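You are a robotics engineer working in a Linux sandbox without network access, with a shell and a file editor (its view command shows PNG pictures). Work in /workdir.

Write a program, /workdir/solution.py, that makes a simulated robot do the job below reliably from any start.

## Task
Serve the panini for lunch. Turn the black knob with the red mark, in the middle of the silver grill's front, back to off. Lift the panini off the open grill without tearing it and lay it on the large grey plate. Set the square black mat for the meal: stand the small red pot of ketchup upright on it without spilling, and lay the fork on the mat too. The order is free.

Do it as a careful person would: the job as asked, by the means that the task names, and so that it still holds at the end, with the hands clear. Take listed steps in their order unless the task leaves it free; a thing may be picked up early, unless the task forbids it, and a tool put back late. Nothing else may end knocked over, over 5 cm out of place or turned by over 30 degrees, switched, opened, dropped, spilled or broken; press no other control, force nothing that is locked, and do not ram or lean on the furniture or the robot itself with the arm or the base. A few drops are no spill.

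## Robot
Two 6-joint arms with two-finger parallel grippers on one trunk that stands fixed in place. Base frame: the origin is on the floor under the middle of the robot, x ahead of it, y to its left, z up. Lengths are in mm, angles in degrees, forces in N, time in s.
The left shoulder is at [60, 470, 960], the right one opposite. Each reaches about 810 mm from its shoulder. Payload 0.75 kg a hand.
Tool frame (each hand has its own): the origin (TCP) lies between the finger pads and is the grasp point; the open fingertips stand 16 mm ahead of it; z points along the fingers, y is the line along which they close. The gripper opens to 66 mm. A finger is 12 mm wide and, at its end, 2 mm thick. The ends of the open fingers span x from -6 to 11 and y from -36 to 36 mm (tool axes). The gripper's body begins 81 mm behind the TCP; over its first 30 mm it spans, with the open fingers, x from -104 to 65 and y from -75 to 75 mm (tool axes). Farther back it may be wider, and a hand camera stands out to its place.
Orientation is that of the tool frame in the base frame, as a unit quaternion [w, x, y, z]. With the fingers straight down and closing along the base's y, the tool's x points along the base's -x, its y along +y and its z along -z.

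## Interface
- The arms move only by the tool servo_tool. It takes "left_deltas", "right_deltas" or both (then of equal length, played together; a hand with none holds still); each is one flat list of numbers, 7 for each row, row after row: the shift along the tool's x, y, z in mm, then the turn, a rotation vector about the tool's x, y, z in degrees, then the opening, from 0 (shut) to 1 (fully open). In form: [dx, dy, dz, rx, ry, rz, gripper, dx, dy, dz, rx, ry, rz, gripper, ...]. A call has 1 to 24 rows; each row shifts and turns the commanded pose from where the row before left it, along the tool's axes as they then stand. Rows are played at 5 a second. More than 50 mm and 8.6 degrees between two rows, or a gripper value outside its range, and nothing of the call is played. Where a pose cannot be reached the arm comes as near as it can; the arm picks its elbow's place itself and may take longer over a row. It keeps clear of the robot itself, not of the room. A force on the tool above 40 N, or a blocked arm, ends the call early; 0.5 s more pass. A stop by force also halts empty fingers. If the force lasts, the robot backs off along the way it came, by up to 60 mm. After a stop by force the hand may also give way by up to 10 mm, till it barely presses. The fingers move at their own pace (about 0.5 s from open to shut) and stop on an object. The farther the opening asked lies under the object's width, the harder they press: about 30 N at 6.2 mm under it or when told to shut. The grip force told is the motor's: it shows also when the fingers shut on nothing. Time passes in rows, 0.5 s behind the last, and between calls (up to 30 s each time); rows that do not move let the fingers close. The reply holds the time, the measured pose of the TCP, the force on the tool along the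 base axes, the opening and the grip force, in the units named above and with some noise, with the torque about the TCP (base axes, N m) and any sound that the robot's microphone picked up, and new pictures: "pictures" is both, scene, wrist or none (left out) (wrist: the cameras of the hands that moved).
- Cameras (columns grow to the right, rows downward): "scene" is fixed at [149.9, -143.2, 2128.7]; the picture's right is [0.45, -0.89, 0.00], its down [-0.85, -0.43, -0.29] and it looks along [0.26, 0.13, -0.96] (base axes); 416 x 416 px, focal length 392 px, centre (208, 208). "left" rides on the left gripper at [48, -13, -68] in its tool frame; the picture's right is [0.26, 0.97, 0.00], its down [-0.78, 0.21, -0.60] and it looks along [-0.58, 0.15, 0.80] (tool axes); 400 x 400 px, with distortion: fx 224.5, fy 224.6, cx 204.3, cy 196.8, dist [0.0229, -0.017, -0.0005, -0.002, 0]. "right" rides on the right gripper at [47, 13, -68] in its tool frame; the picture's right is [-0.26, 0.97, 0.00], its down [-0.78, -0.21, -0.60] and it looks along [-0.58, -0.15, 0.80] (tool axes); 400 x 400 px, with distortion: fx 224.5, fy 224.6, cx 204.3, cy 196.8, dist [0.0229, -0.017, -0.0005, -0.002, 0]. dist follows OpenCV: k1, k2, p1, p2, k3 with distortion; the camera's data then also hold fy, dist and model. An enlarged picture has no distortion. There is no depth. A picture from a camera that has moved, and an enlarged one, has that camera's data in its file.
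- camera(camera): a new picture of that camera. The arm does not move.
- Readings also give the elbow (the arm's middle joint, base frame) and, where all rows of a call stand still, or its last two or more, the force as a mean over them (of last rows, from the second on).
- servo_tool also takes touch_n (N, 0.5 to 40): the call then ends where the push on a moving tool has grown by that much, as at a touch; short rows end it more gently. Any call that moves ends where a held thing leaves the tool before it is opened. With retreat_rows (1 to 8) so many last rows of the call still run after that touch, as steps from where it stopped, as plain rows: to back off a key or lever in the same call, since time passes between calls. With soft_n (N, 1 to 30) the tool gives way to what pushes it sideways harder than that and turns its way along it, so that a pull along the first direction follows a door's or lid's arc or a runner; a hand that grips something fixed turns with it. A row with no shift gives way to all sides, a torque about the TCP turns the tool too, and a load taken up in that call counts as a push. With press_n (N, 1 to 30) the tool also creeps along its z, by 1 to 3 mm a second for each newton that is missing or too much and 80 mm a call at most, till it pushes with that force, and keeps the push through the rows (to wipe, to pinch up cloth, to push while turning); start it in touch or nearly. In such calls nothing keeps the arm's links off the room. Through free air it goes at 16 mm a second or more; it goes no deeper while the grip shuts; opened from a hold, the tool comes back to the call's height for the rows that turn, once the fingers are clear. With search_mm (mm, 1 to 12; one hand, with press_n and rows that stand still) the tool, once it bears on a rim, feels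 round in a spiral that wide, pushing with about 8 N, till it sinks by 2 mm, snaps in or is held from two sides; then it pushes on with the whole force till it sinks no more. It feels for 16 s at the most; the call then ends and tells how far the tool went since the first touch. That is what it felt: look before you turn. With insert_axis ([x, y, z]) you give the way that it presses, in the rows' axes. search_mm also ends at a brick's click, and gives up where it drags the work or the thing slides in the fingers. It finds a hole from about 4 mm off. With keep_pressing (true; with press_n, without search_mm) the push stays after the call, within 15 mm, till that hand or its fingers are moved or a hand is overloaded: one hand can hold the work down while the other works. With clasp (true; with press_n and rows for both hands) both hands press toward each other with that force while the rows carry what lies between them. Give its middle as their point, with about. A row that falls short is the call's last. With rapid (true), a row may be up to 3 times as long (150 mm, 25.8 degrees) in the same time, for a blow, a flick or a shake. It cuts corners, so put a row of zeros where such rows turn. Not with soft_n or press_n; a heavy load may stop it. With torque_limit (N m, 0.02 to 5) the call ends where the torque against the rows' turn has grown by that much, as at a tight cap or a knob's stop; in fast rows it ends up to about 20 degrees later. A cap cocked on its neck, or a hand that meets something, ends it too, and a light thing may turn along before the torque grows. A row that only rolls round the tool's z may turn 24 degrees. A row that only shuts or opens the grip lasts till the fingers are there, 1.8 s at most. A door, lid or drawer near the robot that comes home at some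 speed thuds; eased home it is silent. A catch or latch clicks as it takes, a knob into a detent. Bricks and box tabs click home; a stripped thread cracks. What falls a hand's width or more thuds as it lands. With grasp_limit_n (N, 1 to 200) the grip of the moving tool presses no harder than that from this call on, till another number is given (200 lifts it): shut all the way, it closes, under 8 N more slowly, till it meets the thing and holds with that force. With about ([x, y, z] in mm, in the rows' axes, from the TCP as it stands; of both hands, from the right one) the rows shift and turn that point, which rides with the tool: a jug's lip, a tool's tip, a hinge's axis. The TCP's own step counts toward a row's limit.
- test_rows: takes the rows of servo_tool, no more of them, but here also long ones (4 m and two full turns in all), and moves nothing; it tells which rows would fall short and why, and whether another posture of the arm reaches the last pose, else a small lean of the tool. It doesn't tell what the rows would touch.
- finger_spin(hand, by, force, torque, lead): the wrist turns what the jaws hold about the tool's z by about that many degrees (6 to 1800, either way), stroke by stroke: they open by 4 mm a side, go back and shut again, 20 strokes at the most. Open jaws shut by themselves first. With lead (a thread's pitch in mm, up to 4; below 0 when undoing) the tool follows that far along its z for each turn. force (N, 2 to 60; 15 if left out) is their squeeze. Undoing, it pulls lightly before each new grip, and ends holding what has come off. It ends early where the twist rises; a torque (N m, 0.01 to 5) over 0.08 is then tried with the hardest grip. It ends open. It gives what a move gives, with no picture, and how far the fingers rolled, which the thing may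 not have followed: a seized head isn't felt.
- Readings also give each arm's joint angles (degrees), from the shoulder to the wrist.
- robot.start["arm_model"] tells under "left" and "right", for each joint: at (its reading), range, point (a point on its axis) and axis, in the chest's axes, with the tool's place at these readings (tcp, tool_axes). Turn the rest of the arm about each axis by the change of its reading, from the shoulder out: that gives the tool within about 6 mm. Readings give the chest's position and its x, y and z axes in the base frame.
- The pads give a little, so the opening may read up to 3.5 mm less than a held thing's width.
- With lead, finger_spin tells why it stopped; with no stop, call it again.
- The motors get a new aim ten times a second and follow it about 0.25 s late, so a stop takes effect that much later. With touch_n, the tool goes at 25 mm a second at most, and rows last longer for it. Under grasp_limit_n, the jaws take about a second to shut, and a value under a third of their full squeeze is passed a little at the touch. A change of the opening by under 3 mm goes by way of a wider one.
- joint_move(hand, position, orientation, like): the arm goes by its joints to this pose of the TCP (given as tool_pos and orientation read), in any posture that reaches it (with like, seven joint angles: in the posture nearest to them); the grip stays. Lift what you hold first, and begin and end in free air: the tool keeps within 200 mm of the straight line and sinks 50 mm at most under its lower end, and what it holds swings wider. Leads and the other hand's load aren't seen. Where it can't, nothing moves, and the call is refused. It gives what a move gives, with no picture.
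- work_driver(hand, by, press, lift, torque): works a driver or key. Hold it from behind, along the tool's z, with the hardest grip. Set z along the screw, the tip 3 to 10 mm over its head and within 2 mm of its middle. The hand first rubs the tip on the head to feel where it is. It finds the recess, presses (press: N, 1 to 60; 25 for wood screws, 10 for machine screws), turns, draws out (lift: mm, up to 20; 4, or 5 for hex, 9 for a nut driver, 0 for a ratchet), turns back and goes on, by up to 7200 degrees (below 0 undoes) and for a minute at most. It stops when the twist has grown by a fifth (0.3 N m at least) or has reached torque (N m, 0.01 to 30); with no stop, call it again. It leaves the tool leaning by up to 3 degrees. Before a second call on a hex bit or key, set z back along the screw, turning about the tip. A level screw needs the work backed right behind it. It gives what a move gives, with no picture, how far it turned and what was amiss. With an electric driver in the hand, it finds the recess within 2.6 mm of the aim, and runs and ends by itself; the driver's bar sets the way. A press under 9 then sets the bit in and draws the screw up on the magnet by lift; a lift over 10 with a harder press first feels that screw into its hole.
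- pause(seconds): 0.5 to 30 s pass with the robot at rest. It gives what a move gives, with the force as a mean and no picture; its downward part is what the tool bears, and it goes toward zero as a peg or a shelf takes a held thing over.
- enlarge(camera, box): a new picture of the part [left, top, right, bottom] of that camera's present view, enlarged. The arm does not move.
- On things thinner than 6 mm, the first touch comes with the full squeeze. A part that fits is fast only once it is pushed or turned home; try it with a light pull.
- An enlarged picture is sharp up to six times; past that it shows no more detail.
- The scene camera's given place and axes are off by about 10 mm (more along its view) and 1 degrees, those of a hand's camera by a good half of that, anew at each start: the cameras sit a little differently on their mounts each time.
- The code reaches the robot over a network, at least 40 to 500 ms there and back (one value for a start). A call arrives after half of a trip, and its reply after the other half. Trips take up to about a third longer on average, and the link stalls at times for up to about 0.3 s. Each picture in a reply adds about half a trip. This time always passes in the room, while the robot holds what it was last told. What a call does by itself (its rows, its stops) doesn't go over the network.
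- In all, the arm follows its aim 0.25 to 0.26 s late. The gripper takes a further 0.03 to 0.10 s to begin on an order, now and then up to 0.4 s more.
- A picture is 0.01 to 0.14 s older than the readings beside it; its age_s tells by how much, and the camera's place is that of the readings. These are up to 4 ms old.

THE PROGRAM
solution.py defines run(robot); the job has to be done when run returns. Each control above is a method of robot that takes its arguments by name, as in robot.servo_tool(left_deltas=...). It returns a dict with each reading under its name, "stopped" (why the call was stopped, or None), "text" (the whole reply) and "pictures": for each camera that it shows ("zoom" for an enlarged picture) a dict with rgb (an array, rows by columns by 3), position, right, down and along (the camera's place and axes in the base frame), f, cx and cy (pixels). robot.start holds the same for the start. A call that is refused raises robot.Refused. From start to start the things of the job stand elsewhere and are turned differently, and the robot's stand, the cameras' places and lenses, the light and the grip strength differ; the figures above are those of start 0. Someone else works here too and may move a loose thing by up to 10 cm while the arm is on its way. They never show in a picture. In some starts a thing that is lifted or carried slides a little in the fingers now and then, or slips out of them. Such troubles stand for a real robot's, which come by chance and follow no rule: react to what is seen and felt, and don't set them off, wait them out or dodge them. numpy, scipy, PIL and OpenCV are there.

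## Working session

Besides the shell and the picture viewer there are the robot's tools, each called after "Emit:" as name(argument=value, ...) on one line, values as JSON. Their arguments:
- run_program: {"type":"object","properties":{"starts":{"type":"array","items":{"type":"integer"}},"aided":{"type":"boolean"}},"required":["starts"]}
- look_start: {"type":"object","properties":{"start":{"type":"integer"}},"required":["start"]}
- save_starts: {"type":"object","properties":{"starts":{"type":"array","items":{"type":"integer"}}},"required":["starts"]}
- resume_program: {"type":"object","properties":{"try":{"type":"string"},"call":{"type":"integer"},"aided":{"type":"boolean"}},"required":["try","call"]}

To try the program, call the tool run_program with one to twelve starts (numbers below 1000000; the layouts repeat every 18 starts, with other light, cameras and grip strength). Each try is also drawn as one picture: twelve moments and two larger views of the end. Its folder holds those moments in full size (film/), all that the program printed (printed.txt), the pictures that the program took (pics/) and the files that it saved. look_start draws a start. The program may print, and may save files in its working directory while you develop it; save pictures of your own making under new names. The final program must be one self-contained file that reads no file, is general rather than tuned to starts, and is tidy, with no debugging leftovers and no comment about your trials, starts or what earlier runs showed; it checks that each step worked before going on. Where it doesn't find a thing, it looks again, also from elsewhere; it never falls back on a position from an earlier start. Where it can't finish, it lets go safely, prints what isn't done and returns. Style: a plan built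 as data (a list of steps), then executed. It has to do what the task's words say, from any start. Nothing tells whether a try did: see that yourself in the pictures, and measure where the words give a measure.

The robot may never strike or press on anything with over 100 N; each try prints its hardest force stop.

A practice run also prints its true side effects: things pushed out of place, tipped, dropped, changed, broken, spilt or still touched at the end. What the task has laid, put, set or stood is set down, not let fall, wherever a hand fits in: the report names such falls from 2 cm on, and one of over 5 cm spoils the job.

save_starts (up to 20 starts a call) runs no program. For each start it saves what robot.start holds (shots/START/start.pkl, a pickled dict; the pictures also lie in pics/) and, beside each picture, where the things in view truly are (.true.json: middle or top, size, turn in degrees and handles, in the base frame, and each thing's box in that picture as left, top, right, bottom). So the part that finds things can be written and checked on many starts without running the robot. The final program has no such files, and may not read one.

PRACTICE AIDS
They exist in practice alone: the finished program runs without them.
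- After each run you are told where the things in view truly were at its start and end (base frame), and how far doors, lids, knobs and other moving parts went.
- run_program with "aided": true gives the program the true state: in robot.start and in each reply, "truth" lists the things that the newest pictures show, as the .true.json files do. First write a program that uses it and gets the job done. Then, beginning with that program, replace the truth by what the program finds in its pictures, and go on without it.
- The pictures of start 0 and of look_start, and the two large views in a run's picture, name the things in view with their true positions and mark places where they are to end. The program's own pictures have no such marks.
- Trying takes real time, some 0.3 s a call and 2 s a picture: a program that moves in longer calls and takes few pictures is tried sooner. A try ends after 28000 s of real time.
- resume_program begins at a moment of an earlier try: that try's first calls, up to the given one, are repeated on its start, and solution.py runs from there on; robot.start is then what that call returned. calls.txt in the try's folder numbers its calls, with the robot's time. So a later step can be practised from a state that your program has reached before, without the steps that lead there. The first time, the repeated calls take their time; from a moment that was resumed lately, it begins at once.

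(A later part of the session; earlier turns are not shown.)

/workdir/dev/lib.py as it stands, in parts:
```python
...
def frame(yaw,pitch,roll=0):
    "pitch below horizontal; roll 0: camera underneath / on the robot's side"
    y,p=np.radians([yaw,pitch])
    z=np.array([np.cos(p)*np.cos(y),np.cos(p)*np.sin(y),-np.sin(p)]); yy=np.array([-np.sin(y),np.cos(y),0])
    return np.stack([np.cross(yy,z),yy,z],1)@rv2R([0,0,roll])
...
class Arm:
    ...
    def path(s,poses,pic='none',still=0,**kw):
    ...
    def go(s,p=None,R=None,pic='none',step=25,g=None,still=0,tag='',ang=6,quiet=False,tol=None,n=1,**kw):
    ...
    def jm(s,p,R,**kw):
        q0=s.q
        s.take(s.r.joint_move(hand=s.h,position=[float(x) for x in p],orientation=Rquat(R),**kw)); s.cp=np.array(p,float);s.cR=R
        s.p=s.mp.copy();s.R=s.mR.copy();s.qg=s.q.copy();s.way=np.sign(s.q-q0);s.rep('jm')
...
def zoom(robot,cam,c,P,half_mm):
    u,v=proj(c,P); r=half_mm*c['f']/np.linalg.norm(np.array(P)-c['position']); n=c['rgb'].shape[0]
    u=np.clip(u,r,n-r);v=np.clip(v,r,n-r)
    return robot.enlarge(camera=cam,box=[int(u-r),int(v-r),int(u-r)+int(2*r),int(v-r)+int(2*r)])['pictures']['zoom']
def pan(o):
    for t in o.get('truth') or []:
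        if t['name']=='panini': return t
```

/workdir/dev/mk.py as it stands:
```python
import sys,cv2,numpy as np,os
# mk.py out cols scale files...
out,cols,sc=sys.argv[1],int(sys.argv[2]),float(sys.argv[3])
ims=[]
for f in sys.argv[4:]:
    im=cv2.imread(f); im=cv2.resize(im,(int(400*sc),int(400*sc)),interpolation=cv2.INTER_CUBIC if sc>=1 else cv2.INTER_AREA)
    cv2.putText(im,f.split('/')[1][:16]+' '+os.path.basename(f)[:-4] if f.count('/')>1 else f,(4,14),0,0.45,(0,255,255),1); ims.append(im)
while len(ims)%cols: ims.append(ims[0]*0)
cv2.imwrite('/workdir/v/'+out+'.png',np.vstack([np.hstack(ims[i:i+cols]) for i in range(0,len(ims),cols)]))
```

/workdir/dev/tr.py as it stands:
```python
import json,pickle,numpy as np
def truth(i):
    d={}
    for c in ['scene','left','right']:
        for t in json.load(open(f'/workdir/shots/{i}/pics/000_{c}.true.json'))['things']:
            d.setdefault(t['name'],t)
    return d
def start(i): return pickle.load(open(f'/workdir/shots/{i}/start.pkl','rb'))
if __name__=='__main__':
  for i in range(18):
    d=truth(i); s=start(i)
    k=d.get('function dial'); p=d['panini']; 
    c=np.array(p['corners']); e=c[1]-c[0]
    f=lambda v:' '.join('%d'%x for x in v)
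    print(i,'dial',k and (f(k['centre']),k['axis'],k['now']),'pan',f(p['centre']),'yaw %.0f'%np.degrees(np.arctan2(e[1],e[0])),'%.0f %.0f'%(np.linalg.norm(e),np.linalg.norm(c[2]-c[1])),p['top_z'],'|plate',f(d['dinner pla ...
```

View /workdir/v/a.png

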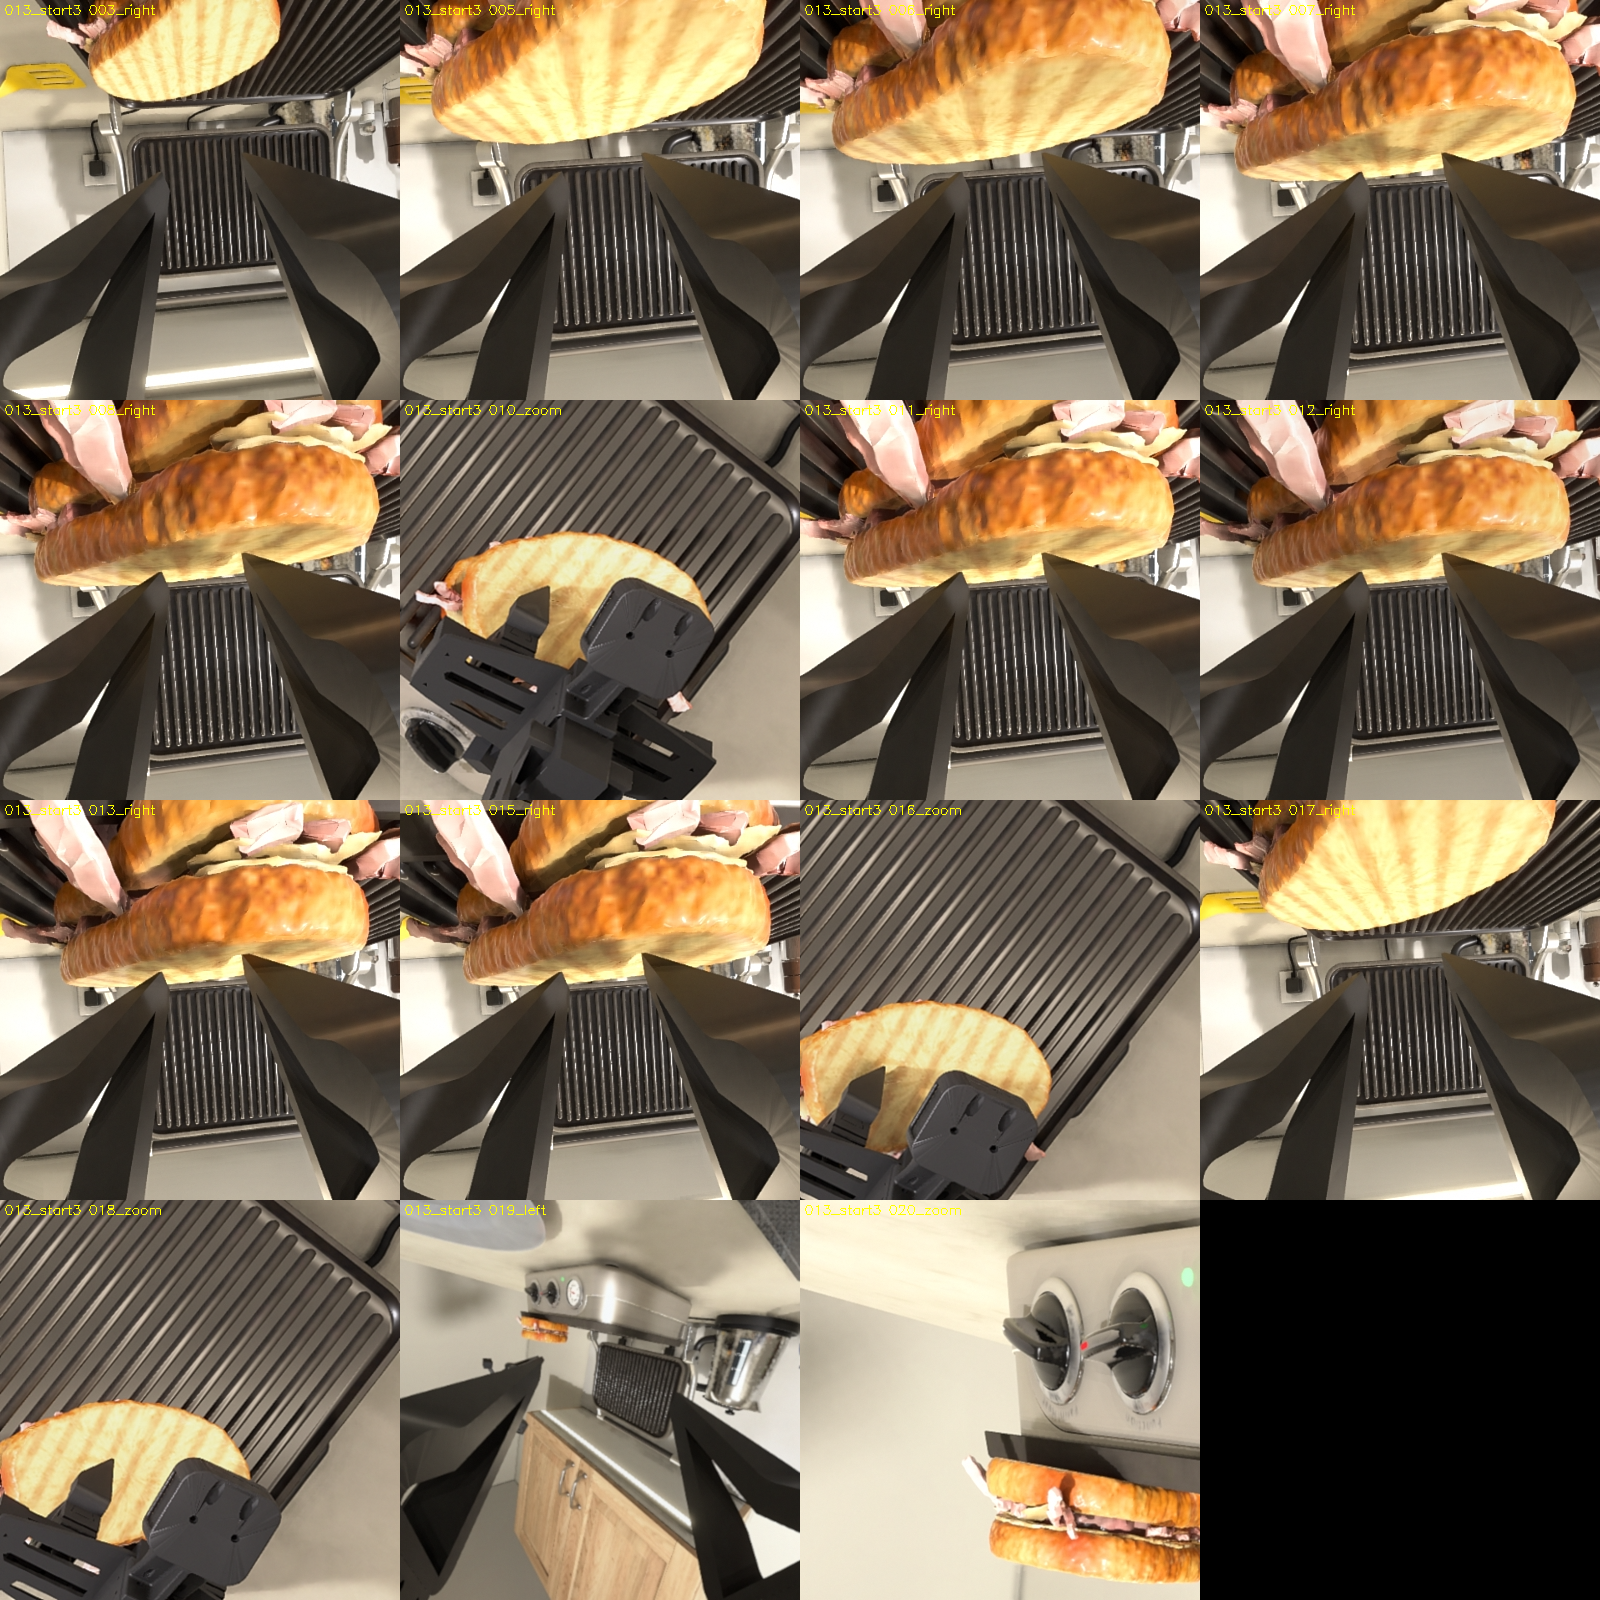

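```bash
cd /workdir; cat runs/013_start3/calls.txt | cut -c1-150; cat > solution.py <<'E'
import sys; sys.path.insert(0,'/workdir/dev')
from lib import *
from tr import start
def run(robot):
    s0=start(3); sc=s0['pictures']['scene']
    C=np.array([663,-364,1024.]); PL=np.array([394,-169,919.])
    a=Arm(robot,'right',s0)
    def side(P):
        c=robot.camera(camera='left')['pictures']['left']; zoom(robot,'left',c,P,110)
    a.jm(a.p+[-30,0,15],a.R)
    a.go(C+[-130,20,70],frame(-20,30,-45),g=1)
    R=frame(-20,10,-90); d=np.array([np.cos(np.radians(-20)),np.sin(np.radians(-20)),0])
    tip=C+d*(630-C[0])/d[0]; p=tip-d*10; p[2]=1030
    a.go(p-d*70,R,pic='wrist',still=1)
    a.go(p-d*20,R,pic='wrist',still=1,step=12)
    a.go(p,R,pic='wrist',still=1,step=6); side(C)
    a.go(g=0,still=7,pic='wrist',grasp_limit_n=10); side(C)
    a.go(p+[0,0,25],R,pic='wrist',still=1,step=6); side(C)
    a.go(p+[0,0,60],R,pic='wrist',still=1,step=10); side(C+[0,0,40])
    a.go(p+[-120,60,60],R,pic='wrist',still=1,step=15); side(C+[-120,60,40])
    print(pan(a.o))
E
```

```text
1 3.1 s joint_move
2 5.0 s joint_move
3 7.7 s servo_tool
4 9.6 s servo_tool
5 11.2 s servo_tool
6 12.7 s servo_tool
7 14.1 s servo_tool
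8 14.4 s enlarge
9 16.1 s servo_tool
10 17.7 s servo_tool
11 19.4 s servo_tool
12 21.0 s servo_tool
13 21.4 s enlarge
14 23.4 s servo_tool
15 23.7 s enlarge
16 24.1 s camera
17 24.4 s enlarge
```

Emit:
resume_program(try="013_start3", call=16, aided=true)

```text
start 3: the program ran to its end; ended at 50 s after 19 calls; force stops 0; side effects: panini is still touched; picture: runs/014_start3/film.png
truly, at the start (base frame, mm): function dial middle [622.0, -298.0, 957.0], turned to 80.5 degrees (shut 0.0, open 80.0); panini middle [718.0, -368.0, 1024.0]; dinner plate middle [394.0, -169.0, 922.0], turned 84.0 degrees; ramekin middle [320.0, 214.0, 933.0], turned -1.0 degrees; table mat top [586.0, 177.0, 916.0], turned 4.0 degrees; fork middle [500.0, 475.0, 921.0], turned 37.0 degrees; plastic board middle [500.0, 700.0, 915.0], turned 0.0 degrees
truly, at the end (base frame, mm): function dial middle [622.0, -298.0, 957.0], turned to 80.5 degrees (shut 0.0, open 80.0); panini middle [540.0, -304.0, 1066.0]; dinner plate middle [394.0, -169.0, 922.0], turned 84.0 degrees; ramekin middle [320.0, 214.0, 933.0], turned -1.0 degrees; table mat top [586.0, 177.0, 916.0], turned 4.0 degrees; fork middle [500.0, 475.0, 921.0], turned 37.0 degrees; heat dial middle [622.0, -370.0, 956.0], turned to 216.0 degrees (shut 0.0, open 216.0); table mat middle [586.0, 177.0, 913.0], turned 4.0 degrees; middle cabinet drawer middle [492.0, 35.0, 778.0], slid to 0.0 (shut 0.0, open 475.0); panini grill middle [760.0, -300.0, 974.0], turned -90.0 degrees; top right drawer unit drawer middle [492.0, -540.0, 778.0], slid to 0.0 (shut 0.0, open 475.0); mug middle [870.0, 85.0, 957.0], turned -150.0 degrees; upper grill plate middle [928.0, -300.0, 1140.0], turned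 to 3.4 degrees (shut 0.0, open 21.0)
truly, parts that move: function dial turns from 0 (shut) to 80 (open) degrees: 80.5 at the start, 80.5 to 80.5 on the way, 80.5 at the end; middle cabinet drawer slides from 0 (shut) to 475 (open) mm: 0 at the start, 0 to 0 on the way, 0 at the end; heat dial turns from 0 (shut) to 216 (open) degrees: 216 at the start, 216 to 216 on the way, 216 at the end; drip drawer slides from 0 (shut) to 95 (open) mm: 0 at the start, 0 to 0 on the way, 0 at the end; top right drawer unit drawer slides from 0 (shut) to 475 (open) mm: 0 at the start, 0 to 0 on the way, 0 at the end; upper grill plate turns from 0 (shut) to 21 (open) degrees: 3.7 at the start, 3.4 to 3.7 on the way, 3.4 at the end; grill lid turns from 0 (shut) to 90 (open) degrees: 90 at the start, 90 to 90 on the way, 90 at the end; kettle switch turns from 0 (shut) to 14 (open) degrees: 0 at the start, 0 to 0 on the way, 0 at the end
jm t 25.3 [ 621. -366. 1085.] e [0. 0. 0.] [0. 0. 0.] F [18.  3.  2.] w 33.3 0.1   PAN [663.0, -364.0, 1025.0] 1046.0
 t 27.4 [ 533. -344. 1094.] e [ 0.5  0.2 -1.9] [0.3 0.4 0.2] F [14.  8.  2.] w 65.9 0.0   PAN [663.0, -364.0, 1025.0] 1046.0
 t 30.1 [ 555. -325. 1030.] e [-2.   1.1 -0.8] [-0.2  0.3  0.4] F [ 1. -1.  6.] w 65.9 0.3   PAN [663.0, -364.0, 1025.0] 1046.0
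 t 32.2 [ 602. -342. 1030.] e [0.1 0.6 0.9] [0.4 0.1 0.1] F [-13.  -4.   2.] w 65.9 0.1   PAN [663.0, -364.0, 1025.0] 1046.0
 t 34.0 [ 621. -349. 1030.] e [ 0.5 -0.   1.4] [0.3 0.1 0.2] F [-14.  -4.   1.] w 65.9 0.2   PAN [663.0, -364.0, 1025.0] 1047.0
 t 39.7 [ 621. -349. 1030.] e [1.5 0.3 0.3] [0.3 0.1 0.2] F [-7. -2.  2.] w 25.3 7.1   PAN [666.0, -365.0, 1027.0] 1051.0
 t 42.9 [ 621. -349. 1055.] e [ 0.2 -0.5 -4.8] [0.4 0.5 0.3] F [ 4.  4. -9.] w 22.7 8.0   PAN [664.0, -364.0, 1039.0] 1071.0
 t 45.4 [ 621. -349. 1090.] e [ 2.1  0.4 -6.6] [0.3 0.7 0.3] F [  4.  -0. -10.] w 21.5 7.7   PAN [664.0, -363.0, 1067.0] 1104.0
 t 48.9 [ 501. -289. 1090.] e [-0.2  0.1 -7.7] [-0.1  0.7  0.1] F [12. 10. -4.] w 21.0 7.9   PAN [541.0, -304.0, 1066.0] 1103.0
{'name': 'panini', 'centre': [541.0, -304.0, 1066.0], 'corners': [[600.0, -326.0, 1052.0], [512.0, -243.0, 1069.0], [480.0, -298.0, 1076.0], [565.0, -368.0, 1056.0]], 'top_z': 1103.0}
```

```bash
cd /workdir; python dev/mk.py a 4 1 $(ls runs/014_start3/pics/0[0-9][0-9]_{right,zoom}.png | sort | tail -n 13) runs/014_start3/film/$(ls runs/014_start3/film | tail -1); ls runs/014_start3/film
```

```text
00_0s.png
01_8s.png
02_8s.png
03_14s.png
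04_19s.png
05_25s.png
06_25s.png
07_32s.png
08_40s.png
09_45s.png
10_45s.png
11_50s.png
```

View /workdir/v/a.png

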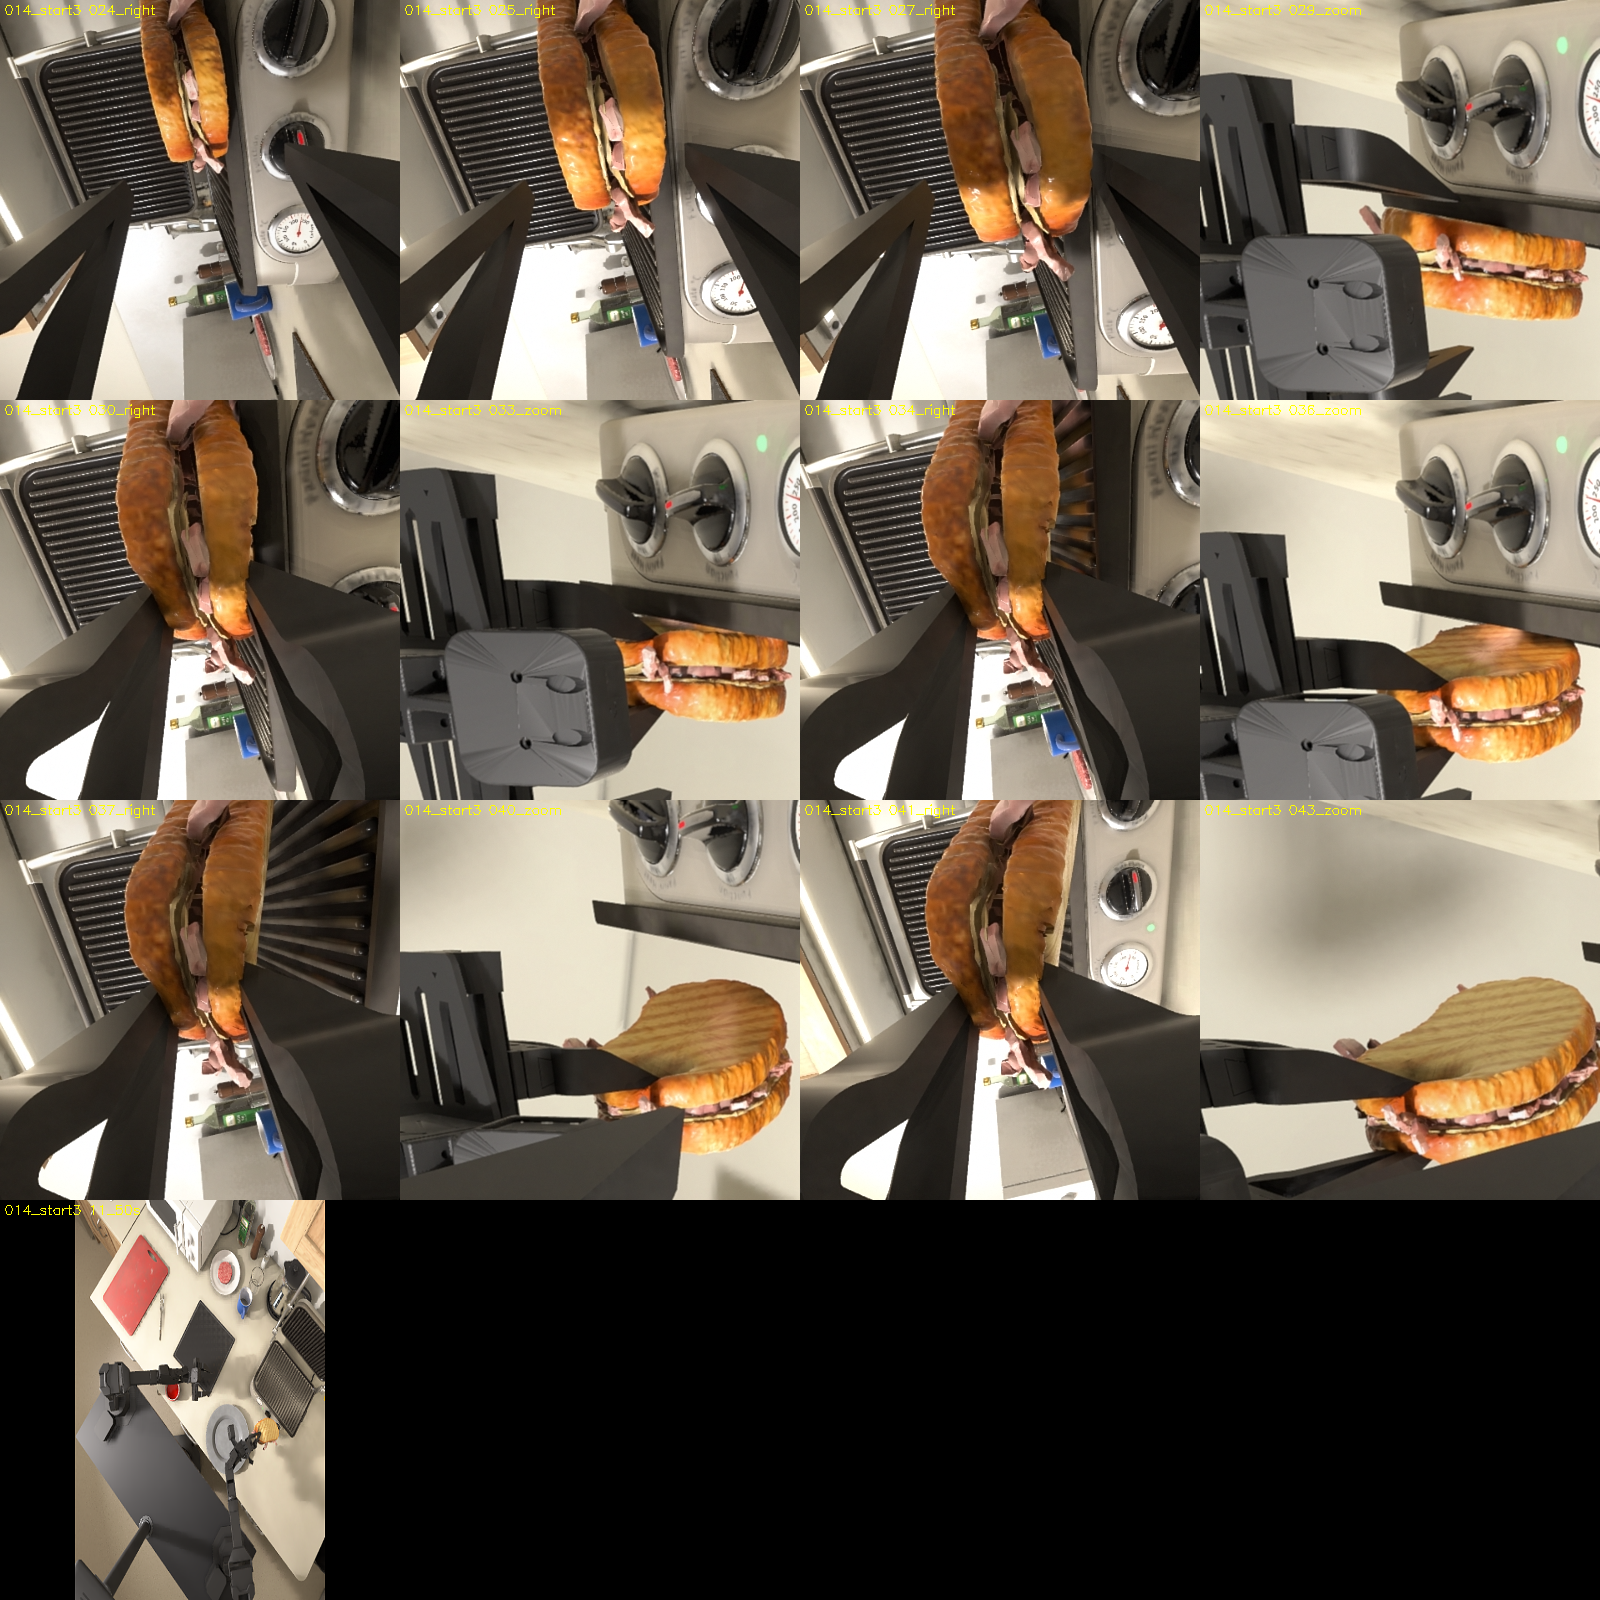

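```bash
cd /workdir; tail -4 runs/014_start3/calls.txt; cat > solution.py <<'E'
import sys; sys.path.insert(0,'/workdir/dev')
from lib import *
from tr import start
def run(robot):
    s0=start(3); sc=s0['pictures']['scene']
    PL=np.array([394,-169,919.])
    a=Arm(robot,'right',s0); a.g=0
    a.cp=a.cp+[0,0,7]
    def side(P):
        c=robot.camera(camera='left')['pictures']['left']; zoom(robot,'left',c,P,130)
        print('    ',pan(a.o))
    l=Arm(robot,'left',s0); l.jm([420,130,1020],frame(-80,25,0))
    yaw=12;R=frame(yaw,35,-90); d=np.array([np.cos(np.radians(yaw)),np.sin(np.radians(yaw)),0]);n=np.array([-d[1],d[0],0])
    p=PL-d*42+n*8
    a.go(p+[0,0,130],R,pic='wrist',still=1,step=20,ang=4); side(PL+[0,0,60])
    a.go(p+[0,0,70],R,pic='wrist',still=1,step=10); side(PL+[0,0,30])
    a.go(p+[0,0,45],R,pic='wrist',still=1,step=6); side(PL+[0,0,30])
    a.go(p+[0,0,30],R,pic='wrist',still=1,step=6); side(PL+[0,0,30])
    a.g=a.w/66
    a.go(p+[0,0,30]-R[:,1]*(62-a.w)/2,R,pic='wrist',still=1,g=62/66,n=6); side(PL+[0,0,30])
    a.go(a.p-d*25,R,pic='wrist',still=1,step=6); side(PL+[0,0,30])
    a.go(a.p-d*30+[0,0,12],R,pic='wrist',still=1,step=6); side(PL+[0,0,30])
    a.go(a.p-d*20+[0,0,100],R,pic='wrist',still=1); side(PL+[0,0,30])
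E
```

```text
32 46.1 s enlarge
33 48.9 s servo_tool
34 49.3 s camera
35 49.6 s enlarge
```

Emit:
resume_program(try="014_start3", call=34, aided=true)

```text
start 3: the program ran to its end; ended at 75 s after 25 calls; force stops 0; side effects: none; picture: runs/015_start3/film.png
truly, at the start (base frame, mm): function dial middle [622.0, -298.0, 957.0], turned to 80.5 degrees (shut 0.0, open 80.0); panini middle [718.0, -368.0, 1024.0]; dinner plate middle [394.0, -169.0, 922.0], turned 84.0 degrees; ramekin middle [320.0, 214.0, 933.0], turned -1.0 degrees; table mat top [586.0, 177.0, 916.0], turned 4.0 degrees; fork middle [500.0, 475.0, 921.0], turned 37.0 degrees; plastic board middle [500.0, 700.0, 915.0], turned 0.0 degrees
truly, at the end (base frame, mm): function dial middle [622.0, -298.0, 957.0], turned to 80.5 degrees (shut 0.0, open 80.0); panini middle [396.0, -167.0, 936.0]; dinner plate middle [394.0, -169.0, 922.0], turned 84.0 degrees; ramekin middle [320.0, 214.0, 933.0], turned -1.0 degrees; table mat top [586.0, 177.0, 916.0], turned 4.0 degrees; fork middle [500.0, 475.0, 921.0], turned 37.0 degrees; table mat middle [586.0, 177.0, 913.0], turned 4.0 degrees; middle cabinet drawer middle [492.0, 35.0, 778.0], slid to 0.0 (shut 0.0, open 475.0); heat dial middle [622.0, -370.0, 956.0], turned to 216.0 degrees (shut 0.0, open 216.0)
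truly, parts that move: function dial turns from 0 (shut) to 80 (open) degrees: 80.5 at the start, 80.5 to 80.5 on the way, 80.5 at the end; heat dial turns from 0 (shut) to 216 (open) degrees: 216 at the start, 216 to 216 on the way, 216 at the end; middle cabinet drawer slides from 0 (shut) to 475 (open) mm: 0 at the start, 0 to 0 on the way, 0 at the end; upper grill plate turns from 0 (shut) to 21 (open) degrees: 3.4 at the start, 3.4 to 3.4 on the way, 3.4 at the end; grill lid turns from 0 (shut) to 90 (open) degrees: 90 at the start, 90 to 90 on the way, 90 at the end; top right drawer unit drawer slides from 0 (shut) to 475 (open) mm: 0 at the start, 0 to 0 on the way, 0 at the end; kettle switch turns from 0 (shut) to 14 (open) degrees: 0 at the start, 0 to 0 on the way, 0 at the end
.] w 66.1 0.1  
 t 54.0 [ 351. -170. 1049.] e [-2.3 -2.3  7.4] [ 1.1 -1.2 -0.1] F [ -0.   3. -10.] w 20.8 7.9   PAN [388.0, -167.0, 1022.0] 1073.0
     {'name': 'panini', 'centre': [388.0, -167.0, 1022.0], 'corners': [[442.0, -156.0, 987.0], [335.0, -130.0, 1040.0], [339.0, -192.0, 1052.0], [437.0, -210.0, 1008.0]], 'top_z': 1073.0}
 t 57.1 [ 351. -170.  989.] e [-1.8 -0.2  9.8] [ 1.7 -1.7  0.2] F [-3. -3.  3.] w 20.8 8.0   PAN [390.0, -164.0, 967.0] 1014.0
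     {'name': 'panini', 'centre': [390.0, -164.0, 967.0], 'corners': [[448.0, -153.0, 940.0], [334.0, -127.0, 980.0], [338.0, -190.0, 992.0], [443.0, -206.0, 952.0]], 'top_z': 1014.0}
 t 59.8 [ 351. -170.  964.] e [-0.8  1.3 11.8] [ 1.5 -1.6  0.3] F [-2.  2.  6.] w 20.8 7.7   PAN [395.0, -163.0, 953.0] 990.0
     {'name': 'panini', 'centre': [395.0, -163.0, 953.0], 'corners': [[457.0, -152.0, 942.0], [336.0, -126.0, 955.0], [339.0, -188.0, 968.0], [449.0, -205.0, 953.0]], 'top_z': 990.0}
 t 62.6 [ 351. -170.  949.] e [-1.   1.7 11.3] [ 1.5 -1.7  0.1] F [-3.  0.  5.] w 20.0 8.3   PAN [396.0, -163.0, 944.0] 975.0
     {'name': 'panini', 'centre': [396.0, -163.0, 944.0], 'corners': [[459.0, -153.0, 946.0], [337.0, -125.0, 938.0], [338.0, -188.0, 951.0], [449.0, -206.0, 951.0]], 'top_z': 975.0}
 t 65.5 [ 363. -167.  966.] e [ 0.3  0.8 11.7] [ 1.7 -1.6  0. ] F [-2.  2. -9.] w 62.5 0.6   PAN [403.0, -163.0, 947.0] 979.0
     {'name': 'panini', 'centre': [403.0, -163.0, 947.0], 'corners': [[466.0, -152.0, 945.0], [345.0, -126.0, 941.0], [345.0, -188.0, 952.0], [457.0, -205.0, 952.0]], 'top_z': 979.0}
 t 68.2 [ 339. -173.  966.] e [-1.3 -0.9  9.9] [ 1.4 -1.6  0.1] F [ 8. 12. -5.] w 62.6 0.2   PAN [398.0, -166.0, 940.0] 967.0
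     {'name': 'panini', 'centre': [398.0, -166.0, 940.0], 'corners': [[461.0, -154.0, 948.0], [340.0, -130.0, 930.0], [339.0, -192.0, 937.0], [451.0, -208.0, 949.0]], 'top_z': 967.0}
 t 71.1 [ 309. -179.  978.] e [-1.1 -0.6  9. ] [ 1.4 -1.8  0.2] F [ 7. 12. -4.] w 62.6 0.1   PAN [396.0, -167.0, 936.0] 956.0
     {'name': 'panini', 'centre': [396.0, -167.0, 936.0], 'corners': [[459.0, -155.0, 949.0], [341.0, -130.0, 922.0], [340.0, -193.0, 923.0], [450.0, -209.0, 949.0]], 'top_z': 956.0}
 t 73.8 [ 290. -183. 1078.] e [-5.3 -2.4  9.5] [ 1.4 -2.   0. ] F [ 3.  2. -9.] w 62.6 0.1   PAN [396.0, -167.0, 936.0] 956.0
     {'name': 'panini', 'centre': [396.0, -167.0, 936.0], 'corners': [[459.0, -155.0, 949.0], [341.0, -130.0, 922.0], [340.0, -193.0, 923.0], [450.0, -209.0, 949.0]], 'top_z': 956.0}
```

```bash
cd /workdir; python dev/mk.py a 4 1 $(ls runs/015_start3/pics/0[0-9][0-9]_{right,zoom}.png | sort | tail -n 16)
```

```text
(no output)
```

View /workdir/v/a.png

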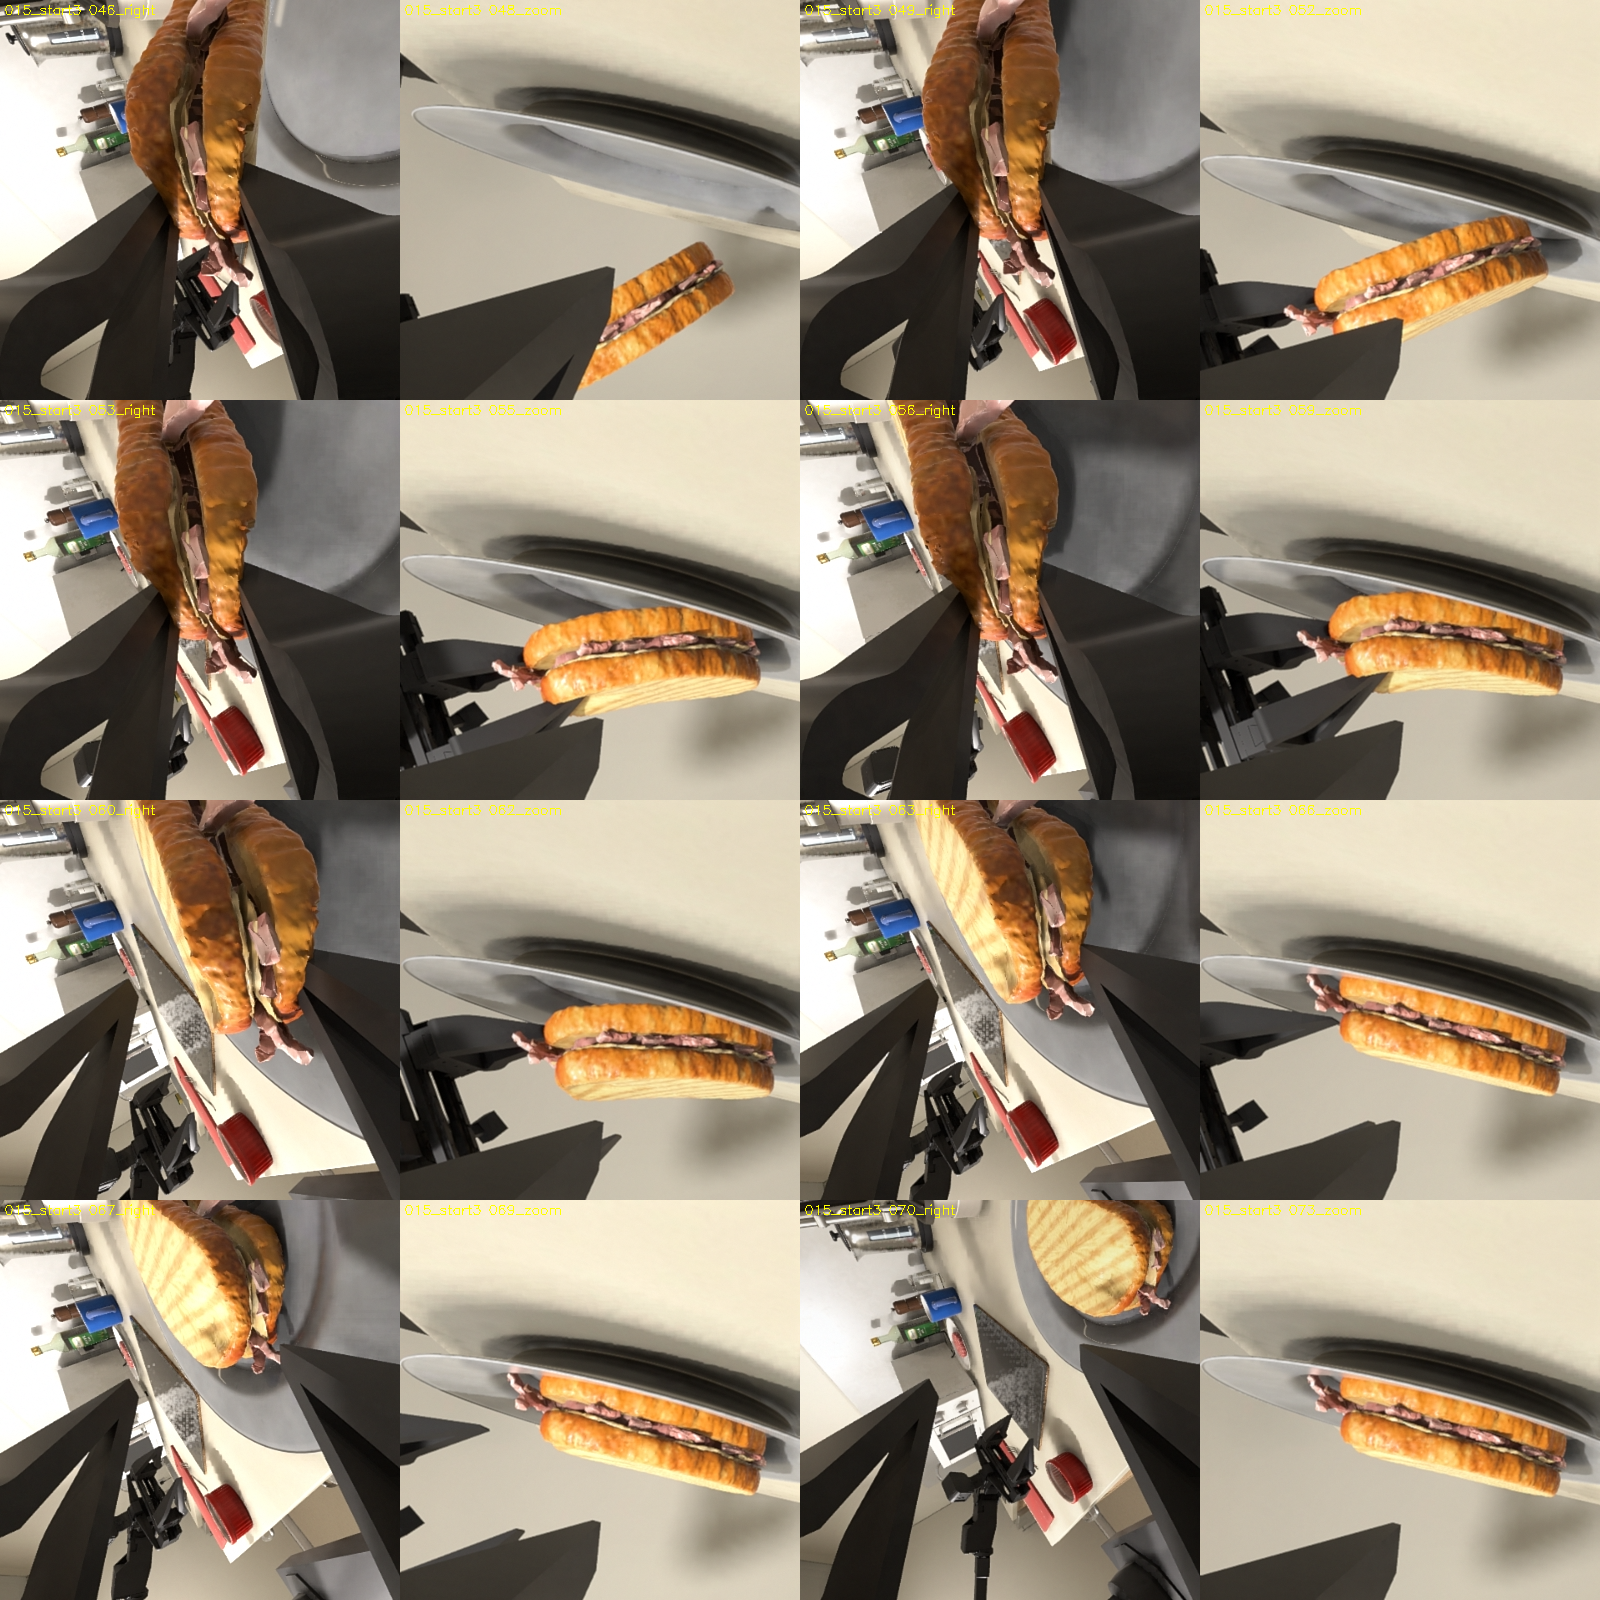

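```bash
cd /workdir; sed -n 17,28p runs/014_start3/calls.txt; cat > solution.py <<'E'
import sys; sys.path.insert(0,'/workdir/dev')
from lib import *
from tr import start
def run(robot):
    s0=start(3); sc=s0['pictures']['scene']
    C=np.array([663,-364,1024.])
    a=Arm(robot,'right',s0); a.g=1
    def side(P):
        c=robot.camera(camera='left')['pictures']['left']; zoom(robot,'left',c,P,110)
    a.jm(a.p,a.R); p=a.p.copy();R=a.R
    for f in [3,4.5,6]:
        a.go(g=0,still=9,grasp_limit_n=f)
        a.go(p+[0,0,50],R,still=6,step=6,pic='wrist'); side(C+[0,0,30])
        a.go(p,R,still=1,step=6)
    a.go(g=0,still=9,grasp_limit_n=200,pic='wrist'); side(C)
    a.go(p+[0,0,50],R,still=6,step=6,pic='wrist'); side(C+[0,0,30])
    a.go(p,R,still=1,step=6)
    a.go(g=1,still=9,pic='wrist'); a.go(p+[-60,20,0],pic='wrist'); side(C)
E
```

```text
17 25.3 s joint_move
18 27.4 s servo_tool
19 30.1 s servo_tool
20 32.2 s servo_tool
21 34.0 s servo_tool
22 34.4 s camera
23 34.7 s enlarge
24 39.7 s servo_tool
25 40.0 s camera
26 40.4 s enlarge
27 42.9 s servo_tool
28 43.2 s camera
```

Emit:
resume_program(try="014_start3", call=21, aided=true)

```text
start 3: the program ran to its end; ended at 81 s after 27 calls; force stops 0; side effects: none; picture: runs/016_start3/film.png
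truly, at the start (base frame, mm): function dial middle [622.0, -298.0, 957.0], turned to 80.5 degrees (shut 0.0, open 80.0); panini middle [718.0, -368.0, 1024.0]; dinner plate middle [394.0, -169.0, 922.0], turned 84.0 degrees; ramekin middle [320.0, 214.0, 933.0], turned -1.0 degrees; table mat top [586.0, 177.0, 916.0], turned 4.0 degrees; fork middle [500.0, 475.0, 921.0], turned 37.0 degrees; plastic board middle [500.0, 700.0, 915.0], turned 0.0 degrees
truly, at the end (base frame, mm): function dial middle [622.0, -298.0, 957.0], turned to 80.5 degrees (shut 0.0, open 80.0); panini middle [668.0, -358.0, 1025.0]; dinner plate middle [394.0, -169.0, 922.0], turned 84.0 degrees; ramekin middle [320.0, 214.0, 933.0], turned -1.0 degrees; table mat top [586.0, 177.0, 916.0], turned 4.0 degrees; fork middle [500.0, 475.0, 921.0], turned 37.0 degrees; heat dial middle [622.0, -370.0, 956.0], turned to 216.0 degrees (shut 0.0, open 216.0); table mat middle [586.0, 177.0, 913.0], turned 4.0 degrees; panini grill middle [760.0, -300.0, 974.0], turned -90.0 degrees; middle cabinet drawer middle [492.0, 35.0, 778.0], slid to 0.0 (shut 0.0, open 475.0); top right drawer unit drawer middle [492.0, -540.0, 778.0], slid to 0.0 (shut 0.0, open 475.0); upper grill plate middle [928.0, -300.0, 1140.0], turned to 3.4 degrees (shut 0.0, open 21.0); mug middle [870.0, 85.0, 957.0], turned -150.0 degrees; grill lid middle [951.0, -300.0, 1204.0], turned to 90.0 degrees (shut 0.0, open 90.0)
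truly, parts that move: function dial turns from 0 (shut) to 80 (open) degrees: 80.5 at the start, 80.5 to 80.5 on the way, 80.5 at the end; heat dial turns from 0 (shut) to 216 (open) degrees: 216 at the start, 216 to 216 on the way, 216 at the end; middle cabinet drawer slides from 0 (shut) to 475 (open) mm: 0 at the start, 0 to 0 on the way, 0 at the end; upper grill plate turns from 0 (shut) to 21 (open) degrees: 3.4 at the start, 3.4 to 3.4 on the way, 3.4 at the end; grill lid turns from 0 (shut) to 90 (open) degrees: 90 at the start, 90 to 90 on the way, 90 at the end; top right drawer unit drawer slides from 0 (shut) to 475 (open) mm: 0 at the start, 0 to 0 on the way, 0 at the end; kettle switch turns from 0 (shut) to 14 (open) degrees: 0 at the start, 0 to 0 on the way, 0 at the end
jm t 35.1 [ 621. -348. 1029.] e [0. 0. 0.] [0. 0. 0.] F [-1. -0.  4.] w 66.1 0.1   PAN [663.0, -364.0, 1025.0] 1047.0
 t 37.8 [ 621. -348. 1029.] e [-1.2 -0.5 -2.5] [-0.   0.3 -0.1] F [ 3. -1.  5.] w 37.2 1.2   PAN [663.0, -364.0, 1025.0] 1048.0
 t 41.5 [ 621. -348. 1079.] e [-0.7  0.4 -6.6] [0.4 0.6 0.3] F [  2.   1. -10.] w 34.3 2.8   PAN [667.0, -354.0, 1052.0] 1095.0
 t 45.1 [ 621. -348. 1029.] e [-0.4  2.3  0.4] [0.2 0.1 0.2] F [1. 1. 6.] w 34.0 2.8   PAN [670.0, -356.0, 1026.0] 1050.0
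 t 47.8 [ 621. -348. 1029.] e [-0.5  2.1 -0.6] [0.2 0.2 0.1] F [-1.  0.  6.] w 34.0 2.8   PAN [670.0, -356.0, 1026.0] 1050.0
 t 51.5 [ 621. -348. 1079.] e [-0.4  2.3 -5.4] [0.2 0.6 0.4] F [  2.   2. -10.] w 31.1 4.1   PAN [667.0, -352.0, 1053.0] 1095.0
 t 55.0 [ 621. -348. 1029.] e [-0.2  1.1  2. ] [0.3 0.5 0.2] F [1. 1. 6.] w 31.1 4.2   PAN [670.0, -357.0, 1027.0] 1052.0
 t 57.8 [ 621. -348. 1029.] e [-0.6  1.   0.6] [0.2 0.3 0.2] F [0. 1. 5.] w 31.1 3.7   PAN [670.0, -357.0, 1026.0] 1050.0
 t 61.5 [ 621. -348. 1079.] e [ 0.8  1.  -5.2] [0.3 0.7 0.2] F [  3.   3. -10.] w 31.0 3.2   PAN [668.0, -354.0, 1053.0] 1095.0
 t 65.0 [ 621. -348. 1029.] e [-1.6  0.4  0.5] [0.2 0.4 0.3] F [-1.  0.  5.] w 31.1 4.1   PAN [669.0, -357.0, 1026.0] 1050.0
 t 67.8 [ 621. -348. 1029.] e [-1.7 -0.6 -1.8] [ 0.   0.5 -0.1] F [ 0. -0.  5.] w 8.2 27.6   PAN [669.0, -357.0, 1025.0] 1049.0
 t 72.3 [ 621. -348. 1079.] e [-0.2  0.3 -3.2] [0.3 0.7 0.2] F [  4.   2. -10.] w 7.7 26.2   PAN [664.0, -356.0, 1054.0] 1096.0
 t 75.8 [ 621. -348. 1029.] e [-1.   0.6  1.8] [0.4 0.4 0.3] F [1. 1. 6.] w 7.8 26.5   PAN [669.0, -357.0, 1027.0] 1052.0
 t 78.9 [ 621. -348. 1029.] e [-1.4  0.3 -0.4] [ 0.2  0.4 -0. ] F [-5. -2.  4.] w 66.0 0.0   PAN [668.0, -358.0, 1025.0] 1046.0
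 t 80.4 [ 561. -328. 1029.] e [ 0.6 -1.9 -0.4] [0.  0.5 0.2] F [14.  7. -4.] w 66.0 0.1   PAN [668.0, -358.0, 1025.0] 1046.0
```

```bash
cd /workdir; python dev/mk.py a 4 1 $(ls runs/016_start3/pics/0[0-9][0-9]_{right,zoom}.png | sort | tail -n 12)
```

```text
(no output)
```

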